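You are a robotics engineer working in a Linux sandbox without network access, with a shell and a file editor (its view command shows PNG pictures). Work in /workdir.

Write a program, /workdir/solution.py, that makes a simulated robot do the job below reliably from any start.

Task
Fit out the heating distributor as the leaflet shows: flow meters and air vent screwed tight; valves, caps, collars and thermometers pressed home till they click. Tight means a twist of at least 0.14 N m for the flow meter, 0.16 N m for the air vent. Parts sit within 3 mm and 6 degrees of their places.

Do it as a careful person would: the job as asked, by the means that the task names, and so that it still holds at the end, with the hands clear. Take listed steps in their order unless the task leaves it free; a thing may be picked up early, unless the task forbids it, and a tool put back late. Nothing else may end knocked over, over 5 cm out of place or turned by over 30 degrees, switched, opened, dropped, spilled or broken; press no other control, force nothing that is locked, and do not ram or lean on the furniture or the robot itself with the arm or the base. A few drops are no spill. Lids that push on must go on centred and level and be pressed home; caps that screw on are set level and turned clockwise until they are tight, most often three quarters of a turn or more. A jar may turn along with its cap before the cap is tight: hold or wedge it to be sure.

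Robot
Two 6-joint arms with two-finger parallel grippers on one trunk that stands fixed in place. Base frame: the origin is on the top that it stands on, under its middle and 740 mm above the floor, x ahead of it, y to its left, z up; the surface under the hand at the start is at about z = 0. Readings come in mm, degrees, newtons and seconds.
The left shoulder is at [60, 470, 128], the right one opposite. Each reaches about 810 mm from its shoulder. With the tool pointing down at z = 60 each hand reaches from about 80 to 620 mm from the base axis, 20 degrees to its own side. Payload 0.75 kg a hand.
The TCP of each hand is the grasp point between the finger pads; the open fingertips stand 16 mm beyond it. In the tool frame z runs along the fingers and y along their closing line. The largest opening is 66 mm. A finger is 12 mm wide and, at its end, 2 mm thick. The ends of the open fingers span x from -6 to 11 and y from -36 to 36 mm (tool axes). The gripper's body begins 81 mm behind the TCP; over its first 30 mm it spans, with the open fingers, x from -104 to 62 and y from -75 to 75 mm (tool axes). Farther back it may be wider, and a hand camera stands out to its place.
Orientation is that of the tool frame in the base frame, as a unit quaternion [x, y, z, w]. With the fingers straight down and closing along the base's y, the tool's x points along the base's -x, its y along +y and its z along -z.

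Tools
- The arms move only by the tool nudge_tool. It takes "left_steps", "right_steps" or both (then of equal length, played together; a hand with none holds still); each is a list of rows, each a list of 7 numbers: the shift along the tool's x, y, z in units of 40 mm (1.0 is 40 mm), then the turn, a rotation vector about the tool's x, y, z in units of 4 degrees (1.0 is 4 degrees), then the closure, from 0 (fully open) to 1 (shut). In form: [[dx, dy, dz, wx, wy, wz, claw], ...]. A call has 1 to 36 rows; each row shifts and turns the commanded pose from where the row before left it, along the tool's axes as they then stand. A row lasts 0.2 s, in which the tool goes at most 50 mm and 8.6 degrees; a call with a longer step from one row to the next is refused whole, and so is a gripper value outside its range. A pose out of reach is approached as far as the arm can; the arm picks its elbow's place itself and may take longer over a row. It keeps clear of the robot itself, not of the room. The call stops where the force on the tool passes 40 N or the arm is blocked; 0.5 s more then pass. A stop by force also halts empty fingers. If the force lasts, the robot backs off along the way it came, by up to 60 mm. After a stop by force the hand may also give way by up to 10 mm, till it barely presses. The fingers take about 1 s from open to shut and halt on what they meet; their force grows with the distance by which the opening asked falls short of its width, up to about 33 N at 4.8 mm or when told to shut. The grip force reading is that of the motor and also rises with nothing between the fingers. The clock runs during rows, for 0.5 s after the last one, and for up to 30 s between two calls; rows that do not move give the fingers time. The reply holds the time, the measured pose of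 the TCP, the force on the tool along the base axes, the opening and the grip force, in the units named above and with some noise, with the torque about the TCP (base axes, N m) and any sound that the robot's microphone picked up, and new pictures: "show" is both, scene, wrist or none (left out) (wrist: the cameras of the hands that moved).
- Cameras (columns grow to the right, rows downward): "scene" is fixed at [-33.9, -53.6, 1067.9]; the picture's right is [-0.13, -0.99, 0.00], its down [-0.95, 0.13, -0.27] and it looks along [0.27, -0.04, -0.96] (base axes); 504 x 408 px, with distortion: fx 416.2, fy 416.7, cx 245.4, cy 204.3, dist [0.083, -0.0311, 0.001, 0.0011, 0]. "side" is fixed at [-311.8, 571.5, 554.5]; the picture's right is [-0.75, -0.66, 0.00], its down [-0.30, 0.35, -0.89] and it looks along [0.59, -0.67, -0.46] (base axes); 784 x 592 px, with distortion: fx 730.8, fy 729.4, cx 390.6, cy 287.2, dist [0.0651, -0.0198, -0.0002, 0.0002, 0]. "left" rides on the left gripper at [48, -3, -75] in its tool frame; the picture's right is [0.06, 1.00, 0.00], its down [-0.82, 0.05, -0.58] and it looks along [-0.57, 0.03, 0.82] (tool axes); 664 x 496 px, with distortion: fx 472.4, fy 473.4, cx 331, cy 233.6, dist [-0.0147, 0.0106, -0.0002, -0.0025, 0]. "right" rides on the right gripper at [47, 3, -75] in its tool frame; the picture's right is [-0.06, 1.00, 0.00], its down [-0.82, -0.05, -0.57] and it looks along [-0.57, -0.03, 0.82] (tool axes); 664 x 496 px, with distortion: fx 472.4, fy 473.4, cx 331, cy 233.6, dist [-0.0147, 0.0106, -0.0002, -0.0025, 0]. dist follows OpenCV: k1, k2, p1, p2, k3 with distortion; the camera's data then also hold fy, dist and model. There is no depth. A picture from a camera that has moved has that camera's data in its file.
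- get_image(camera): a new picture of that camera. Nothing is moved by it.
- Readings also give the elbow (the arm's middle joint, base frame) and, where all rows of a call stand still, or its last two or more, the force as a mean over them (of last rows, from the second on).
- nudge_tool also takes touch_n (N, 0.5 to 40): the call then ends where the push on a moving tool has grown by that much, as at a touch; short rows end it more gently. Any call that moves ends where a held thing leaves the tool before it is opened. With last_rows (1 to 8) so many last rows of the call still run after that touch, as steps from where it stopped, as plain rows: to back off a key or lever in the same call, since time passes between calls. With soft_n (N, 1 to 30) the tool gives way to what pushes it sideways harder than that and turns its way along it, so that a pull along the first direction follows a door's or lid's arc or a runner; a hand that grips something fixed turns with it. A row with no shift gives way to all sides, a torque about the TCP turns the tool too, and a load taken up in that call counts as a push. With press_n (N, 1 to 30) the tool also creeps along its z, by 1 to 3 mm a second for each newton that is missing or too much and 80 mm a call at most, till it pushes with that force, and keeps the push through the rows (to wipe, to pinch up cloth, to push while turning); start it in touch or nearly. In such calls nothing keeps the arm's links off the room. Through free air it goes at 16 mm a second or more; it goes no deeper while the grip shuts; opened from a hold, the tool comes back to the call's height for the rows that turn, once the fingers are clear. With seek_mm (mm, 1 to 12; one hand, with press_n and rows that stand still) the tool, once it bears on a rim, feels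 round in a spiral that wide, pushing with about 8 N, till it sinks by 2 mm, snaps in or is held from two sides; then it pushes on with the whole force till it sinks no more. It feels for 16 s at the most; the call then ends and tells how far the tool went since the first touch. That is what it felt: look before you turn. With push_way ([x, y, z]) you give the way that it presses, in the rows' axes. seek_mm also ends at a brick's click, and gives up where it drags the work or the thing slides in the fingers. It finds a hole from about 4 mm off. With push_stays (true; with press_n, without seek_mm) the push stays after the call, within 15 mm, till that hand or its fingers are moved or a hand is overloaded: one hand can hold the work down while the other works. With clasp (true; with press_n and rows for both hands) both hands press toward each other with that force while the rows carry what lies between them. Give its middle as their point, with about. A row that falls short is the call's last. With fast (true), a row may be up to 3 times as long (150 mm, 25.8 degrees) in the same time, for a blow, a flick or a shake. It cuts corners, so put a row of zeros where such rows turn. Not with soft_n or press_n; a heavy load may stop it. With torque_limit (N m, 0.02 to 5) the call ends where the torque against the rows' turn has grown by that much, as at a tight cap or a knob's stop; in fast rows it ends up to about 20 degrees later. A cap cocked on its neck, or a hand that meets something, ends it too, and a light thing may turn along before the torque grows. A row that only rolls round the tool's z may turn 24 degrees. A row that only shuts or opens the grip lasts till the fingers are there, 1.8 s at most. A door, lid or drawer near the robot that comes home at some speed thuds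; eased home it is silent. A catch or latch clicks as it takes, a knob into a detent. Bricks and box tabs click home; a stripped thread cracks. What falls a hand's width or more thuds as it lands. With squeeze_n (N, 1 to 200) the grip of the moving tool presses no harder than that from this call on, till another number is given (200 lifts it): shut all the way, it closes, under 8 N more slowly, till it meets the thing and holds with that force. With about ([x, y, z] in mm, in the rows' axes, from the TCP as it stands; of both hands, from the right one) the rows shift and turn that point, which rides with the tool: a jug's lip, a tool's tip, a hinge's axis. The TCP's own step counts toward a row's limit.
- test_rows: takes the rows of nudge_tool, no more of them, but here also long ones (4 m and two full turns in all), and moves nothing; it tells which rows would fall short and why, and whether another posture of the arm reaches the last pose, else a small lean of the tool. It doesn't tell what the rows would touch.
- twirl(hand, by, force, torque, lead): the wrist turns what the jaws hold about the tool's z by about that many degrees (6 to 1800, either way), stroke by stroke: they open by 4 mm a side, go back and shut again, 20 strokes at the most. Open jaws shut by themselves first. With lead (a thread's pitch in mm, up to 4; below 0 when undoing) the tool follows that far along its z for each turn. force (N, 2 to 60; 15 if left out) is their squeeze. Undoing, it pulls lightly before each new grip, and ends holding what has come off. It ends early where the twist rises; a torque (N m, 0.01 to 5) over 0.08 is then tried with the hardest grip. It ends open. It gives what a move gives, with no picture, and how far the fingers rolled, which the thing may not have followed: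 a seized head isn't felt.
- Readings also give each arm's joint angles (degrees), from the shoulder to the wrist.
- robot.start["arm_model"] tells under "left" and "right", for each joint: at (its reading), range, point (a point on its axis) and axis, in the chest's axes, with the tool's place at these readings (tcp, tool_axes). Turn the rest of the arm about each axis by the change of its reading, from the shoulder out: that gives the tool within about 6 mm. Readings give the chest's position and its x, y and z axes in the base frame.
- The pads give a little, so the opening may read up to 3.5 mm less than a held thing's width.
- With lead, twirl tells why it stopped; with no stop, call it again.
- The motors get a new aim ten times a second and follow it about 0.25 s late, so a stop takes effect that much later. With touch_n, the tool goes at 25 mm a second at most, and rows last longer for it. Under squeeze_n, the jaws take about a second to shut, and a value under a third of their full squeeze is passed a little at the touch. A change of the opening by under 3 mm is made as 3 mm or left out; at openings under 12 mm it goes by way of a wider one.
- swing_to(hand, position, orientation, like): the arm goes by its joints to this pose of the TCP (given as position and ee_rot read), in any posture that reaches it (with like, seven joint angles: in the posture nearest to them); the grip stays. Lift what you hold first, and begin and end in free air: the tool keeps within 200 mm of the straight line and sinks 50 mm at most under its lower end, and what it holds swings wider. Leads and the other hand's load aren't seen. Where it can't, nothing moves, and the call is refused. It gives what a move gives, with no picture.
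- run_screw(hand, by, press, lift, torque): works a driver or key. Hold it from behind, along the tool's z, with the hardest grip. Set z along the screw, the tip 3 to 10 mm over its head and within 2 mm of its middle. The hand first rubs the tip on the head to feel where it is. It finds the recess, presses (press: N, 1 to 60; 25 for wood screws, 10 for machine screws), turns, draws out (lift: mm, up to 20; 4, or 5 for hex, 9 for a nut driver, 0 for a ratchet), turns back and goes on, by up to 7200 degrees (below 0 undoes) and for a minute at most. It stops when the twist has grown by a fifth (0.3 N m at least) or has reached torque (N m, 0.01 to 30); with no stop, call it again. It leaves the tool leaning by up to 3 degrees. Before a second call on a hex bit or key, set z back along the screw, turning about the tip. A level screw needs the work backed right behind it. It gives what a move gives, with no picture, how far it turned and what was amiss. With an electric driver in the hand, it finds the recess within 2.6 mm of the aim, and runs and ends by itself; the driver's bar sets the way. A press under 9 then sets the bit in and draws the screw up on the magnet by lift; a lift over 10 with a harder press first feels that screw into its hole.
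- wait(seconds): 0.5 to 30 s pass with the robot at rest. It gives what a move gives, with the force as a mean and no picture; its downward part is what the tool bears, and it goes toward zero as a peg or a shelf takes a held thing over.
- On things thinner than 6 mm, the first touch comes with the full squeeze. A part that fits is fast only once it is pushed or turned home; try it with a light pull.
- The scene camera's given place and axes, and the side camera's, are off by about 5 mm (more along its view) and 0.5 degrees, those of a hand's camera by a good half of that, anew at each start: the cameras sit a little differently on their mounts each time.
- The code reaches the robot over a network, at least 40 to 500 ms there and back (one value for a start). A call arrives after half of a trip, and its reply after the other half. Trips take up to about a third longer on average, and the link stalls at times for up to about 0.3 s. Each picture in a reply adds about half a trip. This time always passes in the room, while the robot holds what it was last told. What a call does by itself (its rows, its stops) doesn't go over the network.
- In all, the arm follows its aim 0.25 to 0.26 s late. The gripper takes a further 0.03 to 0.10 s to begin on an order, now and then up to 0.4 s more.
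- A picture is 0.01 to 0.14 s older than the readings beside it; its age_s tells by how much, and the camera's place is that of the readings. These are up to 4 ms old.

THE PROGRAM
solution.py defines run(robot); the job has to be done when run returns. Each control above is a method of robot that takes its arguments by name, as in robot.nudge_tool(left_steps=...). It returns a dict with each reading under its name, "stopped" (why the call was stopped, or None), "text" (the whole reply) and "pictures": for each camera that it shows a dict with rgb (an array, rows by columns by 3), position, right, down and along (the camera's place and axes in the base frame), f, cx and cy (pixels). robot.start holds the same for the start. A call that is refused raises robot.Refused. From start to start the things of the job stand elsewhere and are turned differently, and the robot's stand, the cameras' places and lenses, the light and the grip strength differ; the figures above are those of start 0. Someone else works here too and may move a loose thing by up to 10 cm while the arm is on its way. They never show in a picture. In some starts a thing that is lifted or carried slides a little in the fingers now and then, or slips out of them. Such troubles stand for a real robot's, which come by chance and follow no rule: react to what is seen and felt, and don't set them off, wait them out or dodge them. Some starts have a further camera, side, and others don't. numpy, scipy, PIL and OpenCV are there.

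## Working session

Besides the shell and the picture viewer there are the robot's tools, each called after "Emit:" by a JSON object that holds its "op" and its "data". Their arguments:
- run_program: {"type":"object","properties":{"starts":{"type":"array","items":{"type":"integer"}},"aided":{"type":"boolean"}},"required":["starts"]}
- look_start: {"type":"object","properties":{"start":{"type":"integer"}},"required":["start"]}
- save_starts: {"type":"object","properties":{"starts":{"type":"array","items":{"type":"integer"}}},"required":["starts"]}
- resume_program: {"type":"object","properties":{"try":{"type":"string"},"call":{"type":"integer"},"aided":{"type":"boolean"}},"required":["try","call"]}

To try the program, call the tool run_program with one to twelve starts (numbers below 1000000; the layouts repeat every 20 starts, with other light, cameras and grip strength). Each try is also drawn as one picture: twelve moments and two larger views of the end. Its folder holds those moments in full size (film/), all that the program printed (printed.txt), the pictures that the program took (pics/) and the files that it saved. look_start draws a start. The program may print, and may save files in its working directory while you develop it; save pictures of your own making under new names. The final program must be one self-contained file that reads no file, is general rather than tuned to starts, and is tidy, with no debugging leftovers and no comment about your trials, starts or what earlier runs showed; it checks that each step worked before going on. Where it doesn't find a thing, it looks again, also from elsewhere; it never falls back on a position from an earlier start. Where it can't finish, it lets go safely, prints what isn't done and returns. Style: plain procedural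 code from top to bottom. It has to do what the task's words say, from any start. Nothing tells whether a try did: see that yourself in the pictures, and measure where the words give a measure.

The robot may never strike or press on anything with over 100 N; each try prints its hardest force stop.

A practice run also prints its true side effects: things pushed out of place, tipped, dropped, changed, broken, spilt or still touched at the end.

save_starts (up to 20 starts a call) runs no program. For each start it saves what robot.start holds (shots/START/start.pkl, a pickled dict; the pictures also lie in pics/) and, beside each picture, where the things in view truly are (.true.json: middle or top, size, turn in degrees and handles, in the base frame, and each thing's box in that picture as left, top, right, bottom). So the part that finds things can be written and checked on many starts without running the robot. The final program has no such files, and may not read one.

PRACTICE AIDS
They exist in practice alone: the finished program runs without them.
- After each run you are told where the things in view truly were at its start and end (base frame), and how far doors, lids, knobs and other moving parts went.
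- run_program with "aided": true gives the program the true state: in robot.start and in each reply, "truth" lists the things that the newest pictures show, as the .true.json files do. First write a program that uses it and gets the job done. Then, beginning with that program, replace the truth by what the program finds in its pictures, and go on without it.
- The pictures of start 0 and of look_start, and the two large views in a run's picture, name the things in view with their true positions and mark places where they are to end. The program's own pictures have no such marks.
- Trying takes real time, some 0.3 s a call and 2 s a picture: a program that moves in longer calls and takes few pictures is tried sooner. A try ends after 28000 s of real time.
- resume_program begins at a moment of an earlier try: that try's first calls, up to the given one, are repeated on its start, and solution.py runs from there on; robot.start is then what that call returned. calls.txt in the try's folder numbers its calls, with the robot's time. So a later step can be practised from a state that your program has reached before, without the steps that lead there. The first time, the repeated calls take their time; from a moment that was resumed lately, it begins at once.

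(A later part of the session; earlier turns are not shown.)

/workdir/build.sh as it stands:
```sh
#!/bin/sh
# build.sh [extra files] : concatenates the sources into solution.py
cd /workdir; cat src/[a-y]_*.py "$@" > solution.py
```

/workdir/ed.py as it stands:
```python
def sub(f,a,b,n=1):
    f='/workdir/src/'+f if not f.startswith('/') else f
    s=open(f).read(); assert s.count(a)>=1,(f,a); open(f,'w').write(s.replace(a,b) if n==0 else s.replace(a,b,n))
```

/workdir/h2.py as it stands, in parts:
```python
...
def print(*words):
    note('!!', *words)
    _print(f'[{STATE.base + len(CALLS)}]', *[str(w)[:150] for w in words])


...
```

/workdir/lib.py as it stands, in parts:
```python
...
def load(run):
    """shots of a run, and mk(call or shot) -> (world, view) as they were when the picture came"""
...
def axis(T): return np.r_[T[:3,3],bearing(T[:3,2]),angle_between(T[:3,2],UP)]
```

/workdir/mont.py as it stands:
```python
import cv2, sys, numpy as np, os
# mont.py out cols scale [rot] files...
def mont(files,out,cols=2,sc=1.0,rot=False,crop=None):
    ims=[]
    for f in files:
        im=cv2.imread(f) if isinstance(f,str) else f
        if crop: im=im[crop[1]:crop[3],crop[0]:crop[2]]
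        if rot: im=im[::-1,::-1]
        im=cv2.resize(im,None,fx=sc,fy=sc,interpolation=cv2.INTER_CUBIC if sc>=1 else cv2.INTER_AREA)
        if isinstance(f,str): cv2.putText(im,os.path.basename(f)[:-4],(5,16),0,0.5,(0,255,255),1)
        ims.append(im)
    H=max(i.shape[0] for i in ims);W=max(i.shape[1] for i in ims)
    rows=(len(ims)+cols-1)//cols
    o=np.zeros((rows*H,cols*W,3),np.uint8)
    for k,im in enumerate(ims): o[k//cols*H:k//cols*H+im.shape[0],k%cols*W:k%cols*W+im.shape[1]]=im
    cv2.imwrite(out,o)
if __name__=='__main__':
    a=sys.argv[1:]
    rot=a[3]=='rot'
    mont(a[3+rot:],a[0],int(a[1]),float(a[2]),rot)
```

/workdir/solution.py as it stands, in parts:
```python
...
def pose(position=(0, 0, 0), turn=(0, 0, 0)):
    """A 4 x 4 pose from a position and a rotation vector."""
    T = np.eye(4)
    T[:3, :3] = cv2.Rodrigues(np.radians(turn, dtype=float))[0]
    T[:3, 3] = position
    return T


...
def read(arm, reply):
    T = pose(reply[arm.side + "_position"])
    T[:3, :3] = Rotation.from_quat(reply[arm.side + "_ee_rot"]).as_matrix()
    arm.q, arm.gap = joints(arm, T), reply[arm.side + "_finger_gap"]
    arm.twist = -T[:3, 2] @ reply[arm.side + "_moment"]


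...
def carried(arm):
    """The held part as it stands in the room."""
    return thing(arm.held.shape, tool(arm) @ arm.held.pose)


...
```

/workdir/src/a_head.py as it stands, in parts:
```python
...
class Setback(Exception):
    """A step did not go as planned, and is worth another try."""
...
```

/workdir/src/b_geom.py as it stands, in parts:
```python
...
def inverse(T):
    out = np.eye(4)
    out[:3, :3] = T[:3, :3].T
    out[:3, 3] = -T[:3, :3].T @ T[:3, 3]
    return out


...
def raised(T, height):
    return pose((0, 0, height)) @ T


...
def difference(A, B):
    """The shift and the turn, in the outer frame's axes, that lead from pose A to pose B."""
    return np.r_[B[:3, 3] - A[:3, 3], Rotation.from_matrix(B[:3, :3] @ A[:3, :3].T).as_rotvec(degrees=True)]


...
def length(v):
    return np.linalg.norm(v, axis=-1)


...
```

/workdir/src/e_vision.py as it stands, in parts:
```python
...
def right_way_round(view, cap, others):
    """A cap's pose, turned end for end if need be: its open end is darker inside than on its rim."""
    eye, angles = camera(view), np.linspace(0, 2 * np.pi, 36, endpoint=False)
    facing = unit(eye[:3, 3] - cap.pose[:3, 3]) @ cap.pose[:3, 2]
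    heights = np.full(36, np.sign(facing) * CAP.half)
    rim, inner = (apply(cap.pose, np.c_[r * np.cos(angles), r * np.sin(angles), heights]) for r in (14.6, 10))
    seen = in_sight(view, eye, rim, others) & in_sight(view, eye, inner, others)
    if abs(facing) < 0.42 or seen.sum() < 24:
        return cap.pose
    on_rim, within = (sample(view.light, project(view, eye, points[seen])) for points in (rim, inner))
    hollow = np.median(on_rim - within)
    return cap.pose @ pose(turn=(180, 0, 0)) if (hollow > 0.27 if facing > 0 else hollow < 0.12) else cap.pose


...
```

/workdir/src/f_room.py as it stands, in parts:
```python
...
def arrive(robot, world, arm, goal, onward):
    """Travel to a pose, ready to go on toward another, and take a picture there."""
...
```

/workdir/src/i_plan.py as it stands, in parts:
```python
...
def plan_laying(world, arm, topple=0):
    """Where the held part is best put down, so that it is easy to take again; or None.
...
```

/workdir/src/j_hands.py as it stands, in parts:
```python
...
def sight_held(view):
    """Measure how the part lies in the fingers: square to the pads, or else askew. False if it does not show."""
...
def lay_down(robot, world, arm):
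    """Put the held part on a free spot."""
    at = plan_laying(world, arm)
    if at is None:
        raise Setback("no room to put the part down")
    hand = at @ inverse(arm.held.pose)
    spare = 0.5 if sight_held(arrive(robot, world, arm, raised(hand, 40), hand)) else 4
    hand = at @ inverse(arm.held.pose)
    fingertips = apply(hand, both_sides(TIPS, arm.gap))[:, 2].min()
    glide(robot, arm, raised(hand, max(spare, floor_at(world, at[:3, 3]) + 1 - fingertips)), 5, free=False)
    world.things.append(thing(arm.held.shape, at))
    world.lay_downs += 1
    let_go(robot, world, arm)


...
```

View /workdir/v/hollow2.png

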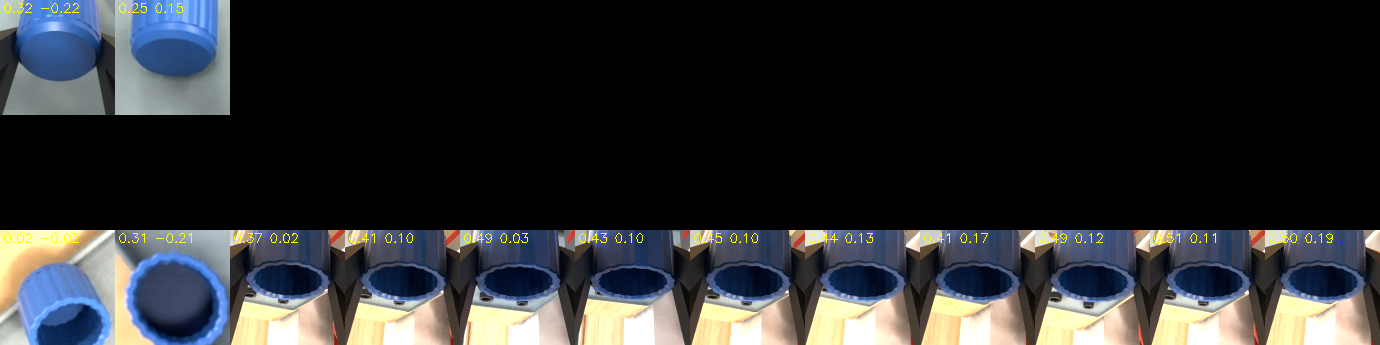

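```bash
cd /workdir; python - <<'E'
import glob,re,numpy as np
def ax(s):
    v=[float(x) for x in re.search(r'held (?:True |False )?\[([^\]]*)\]',s).group(1).split()]
    b,t=np.radians(v[3:5]); return np.array(v[:3]),np.array([np.cos(b)*np.sin(t),np.sin(b)*np.sin(t),np.cos(t)])
out=[]
for f in sorted(glob.glob('runs/0[23]*/trace.txt')):
    if int(f[5:8])<24: continue
    last=None;lay=False;tag=''
    for l in open(f):
        if '## mark' in l: tag=l.split('mark')[1].split(None,1)[1].strip()
        if 'plan_laying' in l: lay=True
        if re.search(r'(take gap.*held|sight_held (True|False)) \[',l):
            cur=ax(l)
            if lay and last is not None and 'sight_held' in l: out.append((np.degrees(np.arccos(np.clip(cur[1]@last[1],-1,1))),np.linalg.norm(cur[0]-last[0]),f[5:-10],l.split()[0],tag))
            last=cur;lay=False
out.sort(reverse=True);print(len(out),np.percentile([o[0] for o in out],[50,75,90,95]).round(1))
for o in out[:10]: print(f'{o[0]:.0f} deg {o[1]:.1f} mm',*o[2:])
E
cat > e3.py <<'E'
from ed import sub
sub('e_vision.py','hollow = np.median(on_rim - within)','hollow = np.mean(on_rim - within)')
sub('j_hands.py','''    """Put the held part on a free spot."""
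    at = plan_laying(world, arm)
    if at is None:
        raise Setback("no room to put the part down")
    hand = at @ inverse(arm.held.pose)
    spare = 0.5 if sight_held(arrive(robot, world, arm, raised(hand, 40), hand)) else 4
    hand = at @ inverse(arm.held.pose)
''','''    """Put the held part on a free spot. If it has turned in the fingers on the way, the spot is chosen anew."""
    for _ in range(4):
        at = plan_laying(world, arm)
        if at is None:
            raise Setback("no room to put the part down")
        planned = at @ inverse(arm.held.pose)
        spare = 0.5 if sight_held(arrive(robot, world, arm, raised(planned, 40), planned)) else 4
        hand = at @ inverse(arm.held.pose)
        if length(difference(planned, hand)[3:]) < 25:
            break
    else:
        raise Setback("the part does not keep still in the fingers")
''')
E
PYTHONPATH=. python e3.py; diff -r bak/src_035 src
```

```text
165 [0.8 1.9 3.2 4.6]
10 deg 3.4 mm 025_start41 [95 flow meter
10 deg 1.0 mm 024_start34 [384 valve insert
9 deg 2.1 mm 033_start73 [662 red thermometer
8 deg 2.0 mm 033_start73 [722 red thermometer
8 deg 1.9 mm 033_start73 [632 red thermometer
7 deg 1.8 mm 033_start73 [752 red thermometer
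5 deg 1.3 mm 033_start73 [602 red thermometer
5 deg 1.3 mm 033_start73 [692 red thermometer
5 deg 0.7 mm 024_start28 [90 flow meter
4 deg 5.3 mm 026_start52 [204 flow meter
diff -r bak/src_035/e_vision.py src/e_vision.py
243c243
<     hollow = np.median(on_rim - within)
---
>     hollow = np.mean(on_rim - within)
diff -r bak/src_035/j_hands.py src/j_hands.py
106,112c106,117
<     """Put the held part on a free spot."""
<     at = plan_laying(world, arm)
<     if at is None:
<         raise Setback("no room to put the part down")
<     hand = at @ inverse(arm.held.pose)
<     spare = 0.5 if sight_held(arrive(robot, world, arm, raised(hand, 40), hand)) else 4
<     hand = at @ inverse(arm.held.pose)
---
>     """Put the held part on a free spot. If it has turned in the fingers on the way, the spot is chosen anew."""
>     for _ in range(4):
>         at = plan_laying(world, arm)
>         if at is None:
>             raise Setback("no room to put the part down")
>         planned = at @ inverse(arm.held.pose)
>         spare = 0.5 if sight_held(arrive(robot, world, arm, raised(planned, 40), planned)) else 4
>         hand = at @ inverse(arm.held.pose)
>         if length(difference(planned, hand)[3:]) < 25:
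>             break
>     else:
>         raise Setback("the part does not keep still in the fingers")
```

```bash
cd /workdir; cat > t62.py <<'E'
exec(open('lib.py').read())
for run,call in (('035_start79',472),('035_start79',474),('023_start26',499),('023_start26',526),('023_start28',598)):
    shots,mk=load(run); out=[]
    for k in range(4):
        w,v=mk(call); sight_held(v); out.append(axis(carried(v.arm).pose)[4])
    T=[t['tilt'] for t in v.truth if 'cap' in t['name'] and length(np.array(t['centre'])-carried(v.arm).pose[:3,3])<14]
    print(run,call,'seen tilt',np.array(out),'true',T)
E
python t62.py; ./build.sh; python -c "import ast;ast.parse(open('solution.py').read())"; awk 'length>120' solution.py | wc -l; cp solution.py bak/solution_037.py; rm -rf bak/src_037; cp -r src bak/src_037
```

```text
035_start79 472 seen tilt [  0.83   0.83   0.83   0.83] true [1]
035_start79 474 seen tilt [ 54.98  59.50  59.50  59.50] true [60]
023_start26 499 seen tilt [177.03 177.02 177.03 177.03] true [180]
023_start26 526 seen tilt [179.42 179.42 179.41 179.42] true [177]
023_start28 598 seen tilt [178.84 178.84 178.84 178.84] true [178]
0
```

Emit:
{"op": "run_program", "data": {"starts": [159]}}

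```text
start 159: the program ran to its end; ended at 1724 s after 573 calls; force stops 0; side effects: none; picture: runs/037_start159/film.png
truly, at the start (base frame, mm): heating distributor middle [290.0, 42.0, 47.0], turned -92.0 degrees; valve insert middle [331.0, 450.0, 21.0], turned -91.0 degrees; valve cap middle [261.0, 451.0, 18.0], turned -91.0 degrees; flow meter middle [341.0, -216.0, 16.0], turned -128.0 degrees; locking collar middle [270.0, -193.0, 10.0], turned 100.0 degrees; valve insert middle [316.0, 346.0, 16.0], turned 122.0 degrees; valve cap middle [247.0, 339.0, 18.0], turned 51.0 degrees; flow meter middle [330.0, -265.0, 37.0], turned -90.0 degrees; locking collar middle [244.0, -272.0, 10.0], turned 98.0 degrees; valve insert middle [360.0, 309.0, 16.0], turned -41.0 degrees; valve cap middle [264.0, 261.0, 18.0], turned -61.0 degrees; flow meter middle [330.0, -343.0, 37.0], turned -90.0 degrees; locking collar middle [260.0, -343.0, 10.0], turned -90.0 degrees; air vent middle [400.0, -343.0, 37.0], turned -90.0 degrees; red thermometer middle [400.0, -187.0, 23.0], turned -90.0 degrees; blue thermometer middle [399.0, 371.0, 23.0], turned -91.0 degrees
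truly, at the end (base frame, mm): heating distributor middle [292.0, 44.0, 47.0], turned -90.0 degrees; valve insert middle [252.0, -18.0, 89.0], turned 164.0 degrees; valve cap middle [252.0, -18.0, 99.0], turned -69.0 degrees; flow meter middle [332.0, -18.0, 105.0], turned -77.0 degrees; locking collar middle [332.0, -18.0, 96.0], turned 150.0 degrees; valve insert middle [252.0, 38.0, 89.0], turned 149.0 degrees; valve cap middle [252.0, 94.0, 99.0], turned 38.0 degrees; flow meter middle [332.0, 38.0, 105.0], turned -32.0 degrees; locking collar middle [332.0, 38.0, 96.0], turned 177.0 degrees; valve insert middle [252.0, 94.0, 89.0], turned 36.0 degrees; valve cap middle [252.0, 38.0, 99.0], turned -60.0 degrees; flow meter middle [332.0, 94.0, 105.0], turned -5.0 degrees; locking collar middle [332.0, 94.0, 96.0], turned 20.0 degrees; air vent middle [332.0, -74.0, 105.0], turned 6.0 degrees; red thermometer middle [332.0, 150.0, 91.0], turned 100.0 degrees; blue thermometer middle [251.0, 150.0, 92.0], turned -89.0 degrees
The distributor is fitted out.
```

Emit:
{"op": "run_program", "data": {"starts": [166,168,169,170,172,173,174,175,176,178,179,199]}}

```text
start 166: the program ran to its end; ended at 1941 s after 559 calls; force stops 2, the hardest at 40 N; side effects: none; picture: runs/038_start166/film.png
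truly, at the start (base frame, mm): heating distributor middle [293.0, -49.0, 47.0], turned -89.0 degrees; valve insert middle [330.0, 335.0, 21.0], turned -89.0 degrees; valve cap middle [260.0, 333.0, 18.0], turned -89.0 degrees; flow meter middle [335.0, -324.0, 16.0], turned -58.0 degrees; locking collar middle [250.0, -265.0, 10.0], turned -13.0 degrees; valve insert middle [349.0, 280.0, 16.0], turned -23.0 degrees; valve cap middle [232.0, 255.0, 18.0], turned -92.0 degrees; flow meter middle [327.0, -367.0, 37.0], turned -90.0 degrees; locking collar middle [243.0, -336.0, 10.0], turned -115.0 degrees; valve insert middle [333.0, 148.0, 16.0], turned -171.0 degrees; valve cap middle [253.0, 200.0, 18.0], turned 142.0 degrees; flow meter middle [328.0, -445.0, 37.0], turned -90.0 degrees; locking collar middle [258.0, -445.0, 10.0], turned -90.0 degrees; air vent middle [398.0, -445.0, 37.0], turned -90.0 degrees; red thermometer middle [397.0, -289.0, 23.0], turned -90.0 degrees; blue thermometer middle [402.0, 258.0, 23.0], turned -89.0 degrees
truly, at the end (base frame, mm): heating distributor middle [296.0, -52.0, 47.0], turned -90.0 degrees; valve insert middle [255.0, -114.0, 89.0], turned -173.0 degrees; valve cap middle [255.0, -114.0, 99.0], turned -173.0 degrees; flow meter middle [336.0, -58.0, 105.0], turned -9.0 degrees; locking collar middle [336.0, -58.0, 96.0], turned -43.0 degrees; valve insert middle [256.0, -2.0, 89.0], turned 83.0 degrees; valve cap middle [256.0, -58.0, 99.0], turned -75.0 degrees; flow meter middle [335.0, -114.0, 105.0], turned -89.0 degrees; locking collar middle [335.0, -114.0, 96.0], turned -62.0 degrees; valve insert middle [256.0, -58.0, 89.0], turned -176.0 degrees; valve cap middle [256.0, -2.0, 99.0], turned 164.0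 degrees; flow meter middle [336.0, -2.0, 105.0], turned -79.0 degrees; locking collar middle [336.0, -2.0, 96.0], turned 46.0 degrees; air vent middle [335.0, -170.0, 105.0], turned 66.0 degrees; red thermometer middle [336.0, 54.0, 92.0], turned -87.0 degrees; blue thermometer middle [256.0, 54.0, 91.0], turned -83.0 degrees
Setback: the arm was stopped: stopped in row 1 (left hand): the held thing left the tool; the commanded pose is now the measured one
The distributor is fitted out.

start 168: the program ran to its end; ended at 1771 s after 591 calls; force stops 1, the hardest at 40 N; side effects: none; picture: runs/038_start168/film.png
truly, at the start (base frame, mm): heating distributor middle [300.0, -2.0, 47.0], turned -84.0 degrees; valve insert middle [329.0, 405.0, 21.0], turned -91.0 degrees; valve cap middle [259.0, 406.0, 18.0], turned -91.0 degrees; flow meter middle [303.0, -214.0, 16.0], turned -83.0 degrees; locking collar middle [282.0, -245.0, 10.0], turned 90.0 degrees; valve insert middle [370.0, 233.0, 15.0], turned 92.0 degrees; valve cap middle [250.0, 300.0, 18.0], turned 10.0 degrees; flow meter middle [330.0, -264.0, 16.0], turned -63.0 degrees; locking collar middle [260.0, -315.0, 10.0], turned -90.0 degrees; valve insert middle [354.0, 258.0, 15.0], turned -35.0 degrees; valve cap middle [256.0, 250.0, 18.0], turned -91.0 degrees; flow meter middle [330.0, -393.0, 37.0], turned -90.0 degrees; locking collar middle [260.0, -393.0, 10.0], turned -90.0 degrees; air vent middle [400.0, -393.0, 37.0], turned -90.0 degrees; red thermometer middle [400.0, -237.0, 23.0], turned -90.0 degrees; blue thermometer middle [398.0, 326.0, 23.0], turned -91.0 degrees
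truly, at the end (base frame, mm): heating distributor middle [302.0, 0.0, 47.0], turned -82.0 degrees; valve insert middle [264.0, -12.0, 89.0], turned -167.0 degrees; valve cap middle [272.0, -67.0, 99.0], turned -75.0 degrees; flow meter middle [351.0, -56.0, 105.0], turned -5.0 degrees; locking collar middle [351.0, -56.0, 96.0], turned 59.0 degrees; valve insert middle [272.0, -67.0, 89.0], turned 3.0 degrees; valve cap middle [264.0, -12.0, 99.0], turned 15.0 degrees; flow meter middle [343.0, -1.0, 105.0], turned -151.0 degrees; locking collar middle [343.0, -1.0, 96.0], turned -118.0 degrees; valve insert middle [256.0, 43.0, 89.0], turned 81.0 degrees; valve cap middle [256.0, 43.0, 99.0], turned -121.0 degrees; flow meter middle [335.0, 55.0, 105.0], turned -56.0 degrees; locking collar middle [335.0, 55.0, 96.0], turned -109.0 degrees; air vent middle [359.0, -111.0, 105.0], turned -2.0 degrees; red thermometer middle [327.0, 110.0, 92.0], turned -71.0 degrees; blue thermometer middle [247.0, 99.0, 91.0], turned -81.0 degrees
The distributor is fitted out.

start 169: the program ran to its end; ended at 1945 s after 582 calls; force stops 2, the hardest at 42 N; side effects: none; picture: runs/038_start169/film.png
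truly, at the start (base frame, mm): heating distributor middle [320.0, 0.0, 47.0], turned -90.0 degrees; valve insert middle [327.0, 395.0, 21.0], turned -92.0 degrees; valve cap middle [257.0, 397.0, 18.0], turned -92.0 degrees; flow meter middle [314.0, -197.0, 19.0], turned -120.0 degrees; locking collar middle [297.0, -258.0, 10.0], turned 47.0 degrees; valve insert middle [239.0, 306.0, 16.0], turned 1.0 degrees; valve cap middle [280.0, 350.0, 18.0], turned 174.0 degrees; flow meter middle [271.0, -343.0, 16.0], turned 52.0 degrees; locking collar middle [230.0, -291.0, 10.0], turned -149.0 degrees; valve insert middle [354.0, 236.0, 16.0], turned -57.0 degrees; valve cap middle [278.0, 256.0, 18.0], turned 43.0 degrees; flow meter middle [330.0, -393.0, 37.0], turned -90.0 degrees; locking collar middle [260.0, -393.0, 10.0], turned -90.0 degrees; air vent middle [400.0, -393.0, 37.0], turned -90.0 degrees; red thermometer middle [400.0, -237.0, 23.0], turned -90.0 degrees; blue thermometer middle [395.0, 315.0, 23.0], turned -92.0 degrees
truly, at the end (base frame, mm): heating distributor middle [322.0, 2.0, 47.0], turned -88.0 degrees; valve insert middle [282.0, -5.0, 89.0], turned -117.0 degrees; valve cap middle [284.0, -61.0, 99.0], turned 140.0 degrees; flow meter middle [364.0, -58.0, 105.0], turned -49.0 degrees; locking collar middle [364.0, -58.0, 96.0], turned 99.0 degrees; valve insert middle [284.0, -61.0, 89.0], turned 90.0 degrees; valve cap middle [282.0, -5.0, 99.0], turned 169.0 degrees; flow meter middle [362.0, -2.0, 105.0], turned -75.0 degrees; locking collar middle [362.0, -2.0, 96.0], turned -85.0 degrees; valve insert middle [280.0, 51.0, 89.0], turned 83.0 degrees; valve cap middle [280.0, 51.0, 99.0], turned 47.0 degrees; flow meter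 middle [360.0, 54.0, 105.0], turned 22.0 degrees; locking collar middle [360.0, 54.0, 96.0], turned 52.0 degrees; air vent middle [366.0, -114.0, 105.0], turned -19.0 degrees; red thermometer middle [358.0, 110.0, 92.0], turned -77.0 degrees; blue thermometer middle [278.0, 107.0, 91.0], turned -86.0 degrees
Setback: the valve insert is not where it was
The distributor is fitted out.

start 170: the program ran to its end; ended at 1784 s after 540 calls; force stops 1, the hardest at 40 N; side effects: none; picture: runs/038_start170/film.png
truly, at the start (base frame, mm): heating distributor middle [292.0, -3.0, 47.0], turned -87.0 degrees; valve insert middle [330.0, 393.0, 21.0], turned -90.0 degrees; valve cap middle [260.0, 393.0, 18.0], turned -90.0 degrees; flow meter middle [330.0, -237.0, 37.0], turned -90.0 degrees; locking collar middle [235.0, -213.0, 10.0], turned -155.0 degrees; valve insert middle [362.0, 278.0, 16.0], turned -58.0 degrees; valve cap middle [234.0, 316.0, 18.0], turned -126.0 degrees; flow meter middle [314.0, -332.0, 16.0], turned 8.0 degrees; locking collar middle [235.0, -316.0, 10.0], turned 118.0 degrees; valve insert middle [367.0, 227.0, 16.0], turned 72.0 degrees; valve cap middle [234.0, 216.0, 18.0], turned 125.0 degrees; flow meter middle [330.0, -393.0, 37.0], turned -90.0 degrees; locking collar middle [260.0, -393.0, 10.0], turned -90.0 degrees; air vent middle [400.0, -393.0, 37.0], turned -90.0 degrees; red thermometer middle [400.0, -237.0, 23.0], turned -90.0 degrees; blue thermometer middle [400.0, 315.0, 23.0], turned -90.0 degrees
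truly, at the end (base frame, mm): heating distributor middle [296.0, -4.0, 47.0], turned -87.0 degrees; valve insert middle [257.0, -13.0, 89.0], turned -112.0 degrees; valve cap middle [253.0, 43.0, 99.0], turned -128.0 degrees; flow meter middle [337.0, -8.0, 105.0], turned -27.0 degrees; locking collar middle [333.0, 48.0, 96.0], turned 140.0 degrees; valve insert middle [260.0, -68.0, 89.0], turned -81.0 degrees; valve cap middle [257.0, -13.0, 99.0], turned -122.0 degrees; flow meter middle [340.0, -64.0, 105.0], turned 152.0 degrees; locking collar middle [340.0, -64.0, 96.0], turned 104.0 degrees; valve insert middle [253.0, 43.0, 89.0], turned 64.0 degrees; valve cap middle [260.0, -68.0, 99.0], turned 144.0 degrees; flow meter middle [333.0, 48.0, 105.0], turned -78.0 degrees; locking collar middle [337.0, -8.0, 96.0], turned 10.0 degrees; air vent middle [343.0, -120.0, 105.0], turned -25.0 degrees; red thermometer middle [330.0, 104.0, 91.0], turned -3.0 degrees; blue thermometer middle [250.0, 100.0, 91.0], turned -87.0 degrees
The distributor is fitted out.

start 172: the program ran to its end; ended at 1780 s after 573 calls; force stops 2, the hardest at 40 N; side effects: none; picture: runs/038_start172/film.png
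truly, at the start (base frame, mm): heating distributor middle [316.0, -55.0, 47.0], turned -91.0 degrees; valve insert middle [330.0, 343.0, 21.0], turned -90.0 degrees; valve cap middle [260.0, 343.0, 18.0], turned -90.0 degrees; flow meter middle [316.0, -266.0, 16.0], turned -57.0 degrees; locking collar middle [243.0, -279.0, 10.0], turned -157.0 degrees; valve insert middle [315.0, 162.0, 16.0], turned -102.0 degrees; valve cap middle [260.0, 265.0, 18.0], turned -90.0 degrees; flow meter middle [303.0, -323.0, 16.0], turned 172.0 degrees; locking collar middle [258.0, -381.0, 10.0], turned 82.0 degrees; valve insert middle [273.0, 206.0, 16.0], turned 66.0 degrees; valve cap middle [250.0, 154.0, 18.0], turned 22.0 degrees; flow meter middle [330.0, -443.0, 37.0], turned -90.0 degrees; locking collar middle [260.0, -443.0, 10.0], turned -90.0 degrees; air vent middle [400.0, -443.0, 37.0], turned -90.0 degrees; red thermometer middle [400.0, -287.0, 23.0], turned -90.0 degrees; blue thermometer middle [400.0, 265.0, 23.0], turned -90.0 degrees
truly, at the end (base frame, mm): heating distributor middle [317.0, -55.0, 47.0], turned -91.0 degrees; valve insert middle [276.0, -117.0, 89.0], turned -179.0 degrees; valve cap middle [276.0, -117.0, 99.0], turned -70.0 degrees; flow meter middle [357.0, -62.0, 105.0], turned 146.0 degrees; locking collar middle [356.0, -118.0, 96.0], turned -124.0 degrees; valve cap middle [277.0, -61.0, 99.0], turned -72.0 degrees; flow meter middle [357.0, -6.0, 105.0], turned -175.0 degrees; locking collar middle [357.0, -6.0, 96.0], turned 53.0 degrees; valve insert middle [277.0, -5.0, 89.0], turned 75.0 degrees; valve cap middle [277.0, -5.0, 99.0], turned 43.0 degrees; flow meter middle [356.0, -118.0, 105.0], turned -85.0 degrees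; locking collar middle [357.0, -62.0, 96.0], turned -103.0 degrees; air vent middle [356.0, -174.0, 105.0], turned 14.0 degrees; red thermometer middle [358.0, 50.0, 91.0], turned -80.0 degrees; blue thermometer middle [278.0, 51.0, 92.0], turned -82.0 degrees; plant bay light switch middle [460.0, -605.0, 344.0], turned to 18.0 degrees (shut 0.0, open 18.0)
truly, parts that move: plant bay light switch turns from 0 (shut) to 18 (open) degrees: 18 at the start, 18 to 18 on the way, 18 at the end
Setback: something has come to lie beside the collar
The distributor is fitted out.

start 173: the program ran to its end; ended at 1740 s after 539 calls; force stops 0; side effects: none; picture: runs/038_start173/film.png
truly, at the start (base frame, mm): heating distributor middle [315.0, 55.0, 47.0], turned -89.0 degrees; valve insert middle [330.0, 443.0, 21.0], turned -90.0 degrees; valve cap middle [260.0, 443.0, 18.0], turned -90.0 degrees; flow meter middle [370.0, -248.0, 16.0], turned 115.0 degrees; locking collar middle [248.0, -183.0, 10.0], turned 100.0 degrees; valve insert middle [253.0, 311.0, 16.0], turned 135.0 degrees; valve cap middle [370.0, 282.0, 18.0], turned -117.0 degrees; flow meter middle [304.0, -233.0, 16.0], turned -141.0 degrees; locking collar middle [232.0, -250.0, 10.0], turned 134.0 degrees; valve insert middle [315.0, 393.0, 16.0], turned 165.0 degrees; valve cap middle [253.0, 252.0, 18.0], turned -175.0 degrees; flow meter middle [330.0, -343.0, 37.0], turned -90.0 degrees; locking collar middle [260.0, -343.0, 10.0], turned -90.0 degrees; air vent middle [400.0, -343.0, 37.0], turned -90.0 degrees; red thermometer middle [400.0, -187.0, 23.0], turned -90.0 degrees; blue thermometer middle [400.0, 365.0, 23.0], turned -90.0 degrees
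truly, at the end (base frame, mm): heating distributor middle [317.0, 59.0, 47.0], turned -86.0 degrees; valve insert middle [277.0, 50.0, 89.0], turned -171.0 degrees; valve cap middle [281.0, -6.0, 99.0], turned 112.0 degrees; flow meter middle [361.0, 0.0, 105.0], turned -60.0 degrees; locking collar middle [361.0, 0.0, 96.0], turned 150.0 degrees; valve insert middle [274.0, 106.0, 89.0], turned -171.0 degrees; valve cap middle [274.0, 106.0, 99.0], turned -119.0 degrees; flow meter middle [357.0, 55.0, 105.0], turned 138.0 degrees; locking collar middle [357.0, 55.0, 96.0], turned -143.0 degrees; valve insert middle [281.0, -6.0, 89.0], turned -159.0 degrees; valve cap middle [277.0, 50.0, 99.0], turned -168.0 degrees; flow meter middle [354.0, 111.0, 105.0], turned 6.0 degrees; locking collar middle [354.0, 111.0, 96.0], turned 22.0 degrees; air vent middle [365.0, -56.0, 105.0], turned -17.0 degrees; red thermometer middle [350.0, 167.0, 91.0], turned -95.0 degrees; blue thermometer middle [270.0, 162.0, 92.0], turned -88.0 degrees
Setback: the arm was stopped: stopped in row 4 (left hand): the held thing left the tool; the commanded pose is now the measured one
The distributor is fitted out.

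start 174: the program ran to its end; ended at 1872 s after 594 calls; force stops 1, the hardest at 40 N; side effects: none; picture: runs/038_start174/film.png
truly, at the start (base frame, mm): heating distributor middle [294.0, -9.0, 47.0], turned -88.0 degrees; valve insert middle [336.0, 402.0, 21.0], turned -92.0 degrees; valve cap middle [266.0, 404.0, 18.0], turned -92.0 degrees; flow meter middle [330.0, -237.0, 37.0], turned -90.0 degrees; valve insert middle [375.0, 240.0, 15.0], turned -73.0 degrees; valve cap middle [273.0, 265.0, 18.0], turned 82.0 degrees; flow meter middle [307.0, -287.0, 16.0], turned -154.0 degrees; locking collar middle [255.0, -293.0, 10.0], turned -43.0 degrees; valve insert middle [227.0, 217.0, 15.0], turned 119.0 degrees; valve cap middle [374.0, 268.0, 18.0], turned 91.0 degrees; flow meter middle [330.0, -393.0, 37.0], turned -90.0 degrees; locking collar middle [260.0, -393.0, 10.0], turned -90.0 degrees; air vent middle [400.0, -393.0, 37.0], turned -90.0 degrees; red thermometer middle [400.0, -237.0, 23.0], turned -90.0 degrees; blue thermometer middle [404.0, 322.0, 23.0], turned -92.0 degrees; valve tray middle [334.0, 324.0, 13.0], turned -92.0 degrees
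truly, at the end (base frame, mm): heating distributor middle [294.0, -11.0, 47.0], turned -89.0 degrees; valve insert middle [254.0, -18.0, 89.0], turned -176.0 degrees; valve cap middle [254.0, -74.0, 99.0], turned -70.0 degrees; flow meter middle [334.0, -17.0, 105.0], turned -33.0 degrees; locking collar middle [334.0, -17.0, 96.0], turned 58.0 degrees; valve insert middle [253.0, 38.0, 89.0], turned -144.0 degrees; valve cap middle [254.0, -18.0, 99.0], turned 99.0 degrees; flow meter middle [334.0, -73.0, 105.0], turned -62.0 degrees; locking collar middle [334.0, -73.0, 96.0], turned -65.0 degrees; valve insert middle [254.0, -74.0, 89.0], turned 144.0 degrees; valve cap middle [253.0, 38.0, 99.0], turned 40.0 degrees; flow meter middle [333.0, 39.0, 105.0], turned -83.0 degrees; locking collar middle [333.0, 39.0, 96.0], turned -98.0 degrees; air vent middle [335.0, -129.0, 105.0], turned -26.0 degrees; red thermometer middle [332.0, 95.0, 91.0], turned -9.0 degrees; blue thermometer middle [252.0, 94.0, 91.0], turned -80.0 degrees
truly, parts that move: plant bay light switch turns from 0 (shut) to 18 (open) degrees: 18 at the start, 18 to 18 on the way, 18 at the end
The distributor is fitted out.

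start 175: the program ran to its end; ended at 1851 s after 577 calls; force stops 0; side effects: none; picture: runs/038_start175/film.png
truly, at the start (base frame, mm): heating distributor middle [306.0, 4.0, 47.0], turned -89.0 degrees; valve insert middle [337.0, 395.0, 21.0], turned -90.0 degrees; valve cap middle [267.0, 396.0, 18.0], turned -90.0 degrees; flow meter middle [312.0, -253.0, 16.0], turned 139.0 degrees; locking collar middle [260.0, -237.0, 10.0], turned -90.0 degrees; valve insert middle [359.0, 303.0, 15.0], turned 3.0 degrees; valve cap middle [254.0, 297.0, 18.0], turned -93.0 degrees; flow meter middle [364.0, -346.0, 16.0], turned 132.0 degrees; locking collar middle [260.0, -315.0, 10.0], turned -90.0 degrees; valve insert middle [393.0, 254.0, 16.0], turned -12.0 degrees; valve cap middle [266.0, 240.0, 18.0], turned -90.0 degrees; flow meter middle [330.0, -393.0, 37.0], turned -90.0 degrees; locking collar middle [260.0, -393.0, 10.0], turned -90.0 degrees; air vent middle [400.0, -393.0, 37.0], turned -90.0 degrees; red thermometer middle [400.0, -237.0, 23.0], turned -90.0 degrees; blue thermometer middle [407.0, 317.0, 23.0], turned -90.0 degrees
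truly, at the end (base frame, mm): heating distributor middle [308.0, 5.0, 47.0], turned -89.0 degrees; valve insert middle [268.0, -2.0, 89.0], turned -120.0 degrees; valve cap middle [269.0, -58.0, 99.0], turned 153.0 degrees; flow meter middle [348.0, 0.0, 105.0], turned -94.0 degrees; locking collar middle [349.0, -56.0, 96.0], turned -40.0 degrees; valve cap middle [268.0, -2.0, 99.0], turned -151.0 degrees; flow meter middle [349.0, -56.0, 105.0], turned -84.0 degrees; locking collar middle [348.0, 0.0, 96.0], turned -15.0 degrees; valve cap middle [267.0, 54.0, 99.0], turned -105.0 degrees; flow meter middle [347.0, 56.0, 105.0], turned 5.0 degrees; locking collar middle [347.0, 56.0, 96.0], turned 49.0 degrees; air vent middle [350.0, -112.0, 105.0], turned -21.0 degrees; red thermometer middle [346.0, 112.0, 91.0], turned -86.0 degrees; blue thermometer middle [266.0, 110.0, 91.0], turned -90.0 degrees; plant bay light switch middle [460.0, -555.0, 344.0], turned to 18.0 degrees (shut 0.0, open 18.0); meter tray middle [328.0, -316.0, 13.0], turned -90.0 degrees
truly, parts that move: plant bay light switch turns from 0 (shut) to 18 (open) degrees: 18 at the start, 18 to 18 on the way, 18 at the end
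Setback: the fingers did not get the flow meter
The distributor is fitted out.

start 176: the program ran to its end; ended at 1890 s after 588 calls; force stops 1, the hardest at 42 N; side effects: none; picture: runs/038_start176/film.png
truly, at the start (base frame, mm): heating distributor middle [300.0, 10.0, 47.0], turned -90.0 degrees; valve insert middle [330.0, 393.0, 21.0], turned -90.0 degrees; valve cap middle [260.0, 393.0, 18.0], turned -90.0 degrees; flow meter middle [346.0, -270.0, 16.0], turned -133.0 degrees; locking collar middle [304.0, -336.0, 10.0], turned 129.0 degrees; valve insert middle [266.0, 212.0, 16.0], turned 108.0 degrees; valve cap middle [245.0, 295.0, 18.0], turned 163.0 degrees; flow meter middle [336.0, -188.0, 19.0], turned 152.0 degrees; locking collar middle [238.0, -340.0, 10.0], turned -15.0 degrees; valve insert middle [310.0, 210.0, 16.0], turned 92.0 degrees; valve cap middle [332.0, 271.0, 18.0], turned 104.0 degrees; flow meter middle [327.0, -390.0, 37.0], turned -89.0 degrees; locking collar middle [257.0, -392.0, 10.0], turned -89.0 degrees; air vent middle [397.0, -388.0, 37.0], turned -89.0 degrees; red thermometer middle [393.0, -232.0, 23.0], turned -89.0 degrees; blue thermometer middle [400.0, 315.0, 23.0], turned -90.0 degrees
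truly, at the end (base frame, mm): heating distributor middle [301.0, 6.0, 47.0], turned -92.0 degrees; valve insert middle [263.0, 58.0, 89.0], turned -116.0 degrees; valve cap middle [259.0, -54.0, 99.0], turned -62.0 degrees; flow meter middle [341.0, -1.0, 105.0], turned 178.0 degrees; locking collar middle [339.0, -57.0, 96.0], turned 114.0 degrees; valve insert middle [259.0, -54.0, 89.0], turned 96.0 degrees; valve cap middle [261.0, 2.0, 99.0], turned 166.0 degrees; flow meter middle [339.0, -57.0, 105.0], turned 138.0 degrees; locking collar middle [341.0, -1.0, 96.0], turned 72.0 degrees; valve insert middle [261.0, 2.0, 89.0], turned 82.0 degrees; valve cap middle [263.0, 58.0, 99.0], turned 102.0 degrees; flow meter middle [343.0, 55.0, 105.0], turned 22.0 degrees; locking collar middle [343.0, 55.0, 96.0], turned -98.0 degrees; air vent middle [337.0, -113.0, 105.0], turned -25.0 degrees; red thermometer middle [345.0, 111.0, 92.0], turned -105.0 degrees; blue thermometer middle [265.0, 114.0, 91.0], turned -92.0 degrees
The distributor is fitted out.

start 178: the program ran to its end; ended at 1911 s after 588 calls; force stops 0; side effects: none; picture: runs/038_start178/film.png
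truly, at the start (base frame, mm): heating distributor middle [309.0, 7.0, 47.0], turned -87.0 degrees; valve insert middle [336.0, 396.0, 21.0], turned -91.0 degrees; valve cap middle [266.0, 397.0, 18.0], turned -91.0 degrees; flow meter middle [371.0, -343.0, 16.0], turned 18.0 degrees; locking collar middle [254.0, -209.0, 10.0], turned -54.0 degrees; valve insert middle [376.0, 249.0, 16.0], turned 29.0 degrees; valve cap middle [245.0, 316.0, 18.0], turned 27.0 degrees; flow meter middle [318.0, -353.0, 16.0], turned -61.0 degrees; locking collar middle [261.0, -294.0, 10.0], turned -52.0 degrees; valve insert middle [283.0, 279.0, 16.0], turned -78.0 degrees; valve cap middle [263.0, 241.0, 18.0], turned -91.0 degrees; flow meter middle [330.0, -393.0, 37.0], turned -90.0 degrees; locking collar middle [260.0, -393.0, 10.0], turned -90.0 degrees; air vent middle [400.0, -393.0, 37.0], turned -90.0 degrees; red thermometer middle [400.0, -237.0, 23.0], turned -90.0 degrees; blue thermometer middle [405.0, 317.0, 23.0], turned -91.0 degrees
truly, at the end (base frame, mm): heating distributor middle [313.0, 9.0, 47.0], turned -84.0 degrees; valve cap middle [280.0, -57.0, 99.0], turned 139.0 degrees; flow meter middle [348.0, 63.0, 105.0], turned -160.0 degrees; locking collar middle [359.0, -48.0, 96.0], turned -91.0 degrees; valve cap middle [268.0, 55.0, 99.0], turned -21.0 degrees; flow meter middle [359.0, -48.0, 105.0], turned -34.0 degrees; locking collar middle [353.0, 7.0, 96.0], turned -68.0 degrees; valve cap middle [274.0, -1.0, 99.0], turned -140.0 degrees; flow meter middle [353.0, 7.0, 105.0], turned -60.0 degrees; locking collar middle [348.0, 63.0, 96.0], turned -92.0 degrees; air vent middle [365.0, -104.0, 105.0], turned 37.0 degrees; red thermometer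 middle [342.0, 119.0, 91.0], turned 15.0 degrees; blue thermometer middle [262.0, 111.0, 91.0], turned -84.0 degrees; plant bay light switch middle [460.0, -555.0, 344.0], turned to 18.0 degrees (shut 0.0, open 18.0); valve tray middle [333.0, 318.0, 13.0], turned -91.0 degrees; meter tray middle [330.0, -314.0, 13.0], turned -90.0 degrees
truly, parts that move: plant bay light switch turns from 0 (shut) to 18 (open) degrees: 18 at the start, 18 to 18 on the way, 18 at the end
The distributor is fitted out.

start 179: the program ran to its end; ended at 2031 s after 580 calls; force stops 0; side effects: none; picture: runs/038_start179/film.png
truly, at the start (base frame, mm): heating distributor middle [290.0, 42.0, 47.0], turned -92.0 degrees; valve insert middle [331.0, 450.0, 21.0], turned -91.0 degrees; valve cap middle [261.0, 451.0, 18.0], turned -91.0 degrees; flow meter middle [341.0, -216.0, 16.0], turned -128.0 degrees; locking collar middle [270.0, -193.0, 10.0], turned 100.0 degrees; valve insert middle [316.0, 346.0, 16.0], turned 122.0 degrees; valve cap middle [247.0, 339.0, 18.0], turned 51.0 degrees; flow meter middle [330.0, -265.0, 37.0], turned -90.0 degrees; locking collar middle [244.0, -272.0, 10.0], turned 98.0 degrees; valve insert middle [360.0, 309.0, 16.0], turned -41.0 degrees; valve cap middle [264.0, 261.0, 18.0], turned -61.0 degrees; flow meter middle [330.0, -343.0, 37.0], turned -90.0 degrees; locking collar middle [260.0, -343.0, 10.0], turned -90.0 degrees; air vent middle [400.0, -343.0, 37.0], turned -90.0 degrees; red thermometer middle [400.0, -187.0, 23.0], turned -90.0 degrees; blue thermometer middle [399.0, 371.0, 23.0], turned -91.0 degrees
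truly, at the end (base frame, mm): heating distributor middle [293.0, 43.0, 47.0], turned -91.0 degrees; valve insert middle [252.0, -19.0, 89.0], turned 169.0 degrees; valve cap middle [252.0, -19.0, 99.0], turned -73.0 degrees; flow meter middle [332.0, -20.0, 105.0], turned -68.0 degrees; locking collar middle [332.0, -20.0, 96.0], turned 149.0 degrees; valve insert middle [253.0, 37.0, 89.0], turned 137.0 degrees; valve cap middle [253.0, 93.0, 99.0], turned 42.0 degrees; flow meter middle [333.0, 36.0, 105.0], turned -20.0 degrees; locking collar middle [333.0, 36.0, 96.0], turned 168.0 degrees; valve insert middle [253.0, 93.0, 89.0], turned 38.0 degrees; valve cap middle [253.0, 37.0, 99.0], turned -69.0 degrees; flow meter middle [333.0, 92.0, 105.0], turned 3.0 degrees; locking collar middle [333.0, 92.0, 96.0], turned 18.0 degrees; air vent middle [331.0, -76.0, 105.0], turned 30.0 degrees; red thermometer middle [334.0, 148.0, 91.0], turned 91.0 degrees; blue thermometer middle [254.0, 149.0, 91.0], turned -88.0 degrees
Setback: the fingers did not get the flow meter
The distributor is fitted out.

start 199: the program ran to its end; ended at 1954 s after 601 calls; force stops 0; side effects: none; picture: runs/038_start199/film.png
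truly, at the start (base frame, mm): heating distributor middle [290.0, 42.0, 47.0], turned -92.0 degrees; valve insert middle [331.0, 450.0, 21.0], turned -91.0 degrees; valve cap middle [261.0, 451.0, 18.0], turned -91.0 degrees; flow meter middle [341.0, -216.0, 16.0], turned -128.0 degrees; locking collar middle [270.0, -193.0, 10.0], turned 100.0 degrees; valve insert middle [316.0, 346.0, 16.0], turned 122.0 degrees; valve cap middle [247.0, 339.0, 18.0], turned 51.0 degrees; flow meter middle [330.0, -265.0, 37.0], turned -90.0 degrees; locking collar middle [244.0, -272.0, 10.0], turned 98.0 degrees; valve insert middle [360.0, 309.0, 16.0], turned -41.0 degrees; valve cap middle [264.0, 261.0, 18.0], turned -61.0 degrees; flow meter middle [330.0, -343.0, 37.0], turned -90.0 degrees; locking collar middle [260.0, -343.0, 10.0], turned -90.0 degrees; air vent middle [400.0, -343.0, 37.0], turned -90.0 degrees; red thermometer middle [400.0, -187.0, 23.0], turned -90.0 degrees; blue thermometer middle [399.0, 371.0, 23.0], turned -91.0 degrees
truly, at the end (base frame, mm): heating distributor middle [292.0, 40.0, 47.0], turned -92.0 degrees; valve insert middle [252.0, 36.0, 89.0], turned -139.0 degrees; valve cap middle [249.0, -20.0, 99.0], turned -70.0 degrees; flow meter middle [329.0, -23.0, 105.0], turned -165.0 degrees; locking collar middle [329.0, -23.0, 96.0], turned 79.0 degrees; valve insert middle [249.0, -20.0, 89.0], turned 133.0 degrees; valve cap middle [254.0, 92.0, 99.0], turned 46.0 degrees; flow meter middle [331.0, 33.0, 105.0], turned -38.0 degrees; locking collar middle [331.0, 33.0, 96.0], turned 176.0 degrees; valve insert middle [254.0, 92.0, 89.0], turned 22.0 degrees; valve cap middle [252.0, 36.0, 99.0], turned -50.0 degrees; flow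 meter middle [334.0, 89.0, 105.0], turned 0.0 degrees; locking collar middle [334.0, 89.0, 96.0], turned 15.0 degrees; air vent middle [327.0, -79.0, 105.0], turned 5.0 degrees; red thermometer middle [336.0, 145.0, 91.0], turned 101.0 degrees; blue thermometer middle [256.0, 148.0, 91.0], turned -89.0 degrees
Setback: the collar is not where it was
The distributor is fitted out.
```

```bash
cd /workdir; cmp solution.py bak/solution_037.py && cmp solution.py runs/038_start199/solution.py && echo "solution.py is the file that was run"; grep -c "dev harness" solution.py; python - <<'E'
from PIL import Image, ImageDraw
import glob,json
import numpy as np
# for each try: the last hand picture that looks at the distributor before the first cap is fetched, and the end
W=Image.new('RGB',(3*498,2*372))
for i,s in enumerate((172,175,178)):
    fs=sorted(glob.glob(f'runs/038_start{s}/film/*.png'))
    print(s,[f.split('/')[-1] for f in fs[-4:]],Image.open(fs[-1]).size)
    for j,f in enumerate((fs[-3],fs[-1])):
        im=Image.open(f).convert('RGB').resize((498,372)); ImageDraw.Draw(im).text((4,4),f'{s} '+f.split('/')[-1],fill=(255,255,0)); W.paste(im,(i*498,j*372))
W.save('v/end038.png')
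for s in (172,175,178):
    out=[]
    for f in sorted(glob.glob(f'runs/038_start{s}/pics/*.json')):
        n=f.split('/')[-1]
        if 'true' in n or int(n[:3])<380: continue
        out.append(n[:3]+n[4]+str(np.round(json.load(open(f))['position'][1]).astype(int)))
    print(s,' '.join(out))
E
```

```text
solution.py is the file that was run
0
172 ['08_1141s.png', '09_1332s.png', '10_1560s.png', '11_1780s.png'] (640, 400)
175 ['08_1146s.png', '09_1416s.png', '10_1656s.png', '11_1851s.png'] (640, 400)
178 ['08_1185s.png', '09_1466s.png', '10_1714s.png', '11_1911s.png'] (640, 400)
172 380r-64 388l272 389l176 394l83 400l81 406r-71 416l230 418l287 424l-41 429l-48 435r-117 447l379 448l308 453l-45 458l-46 464r-170 472l232 473l240 478l59 483l56 488l53 495l328 496l363 501l5 506l5 511r-116 520l372 521l451 526l-48 533l-47 539r-180 548r-329 549r-374 554r-18 555r-24 556r-16 561r-14 568l99 580l101 589l308 590l330 595l105 601l102 606l107 618l100
175 384r-20 397r-18 403l113 411l303 412l154 417l94 422l96 426l116 436l346 437l285 443l13 448l12 455r-116 464l416 465l454 470l67 479l65 484r-63 494l309 495l294 501l111 506l111 510l110 518l359 519l317 524l67 530l66 534l64 541l413 542l326 547l15 553l14 556l20 563l21 568r-120 575r-292 576r-362 582r24 583r-31 584r29 590r31 596l159 606l352 607l385 612l168 618l167 622l166
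178 380r-506 386r-20 393r-20 396r-22 406r-21 412l111 420l302 421l339 427l87 432l86 437l112 446l340 447l281 452l370 457l388 458l429 465l23 470l23 475r-108 483l418 484l371 490l64 495l65 499l65 508l344 509l334 514l115 520l116 524l111 533l310 534l266 539l67 544l66 548l65 557l413 558l335 563l12 569l9 574r-121 583r-287 584r-201 590r36 591r-29 592r33 600r37 607l168 617l353 618l387 623l167 629l164 633l166
```

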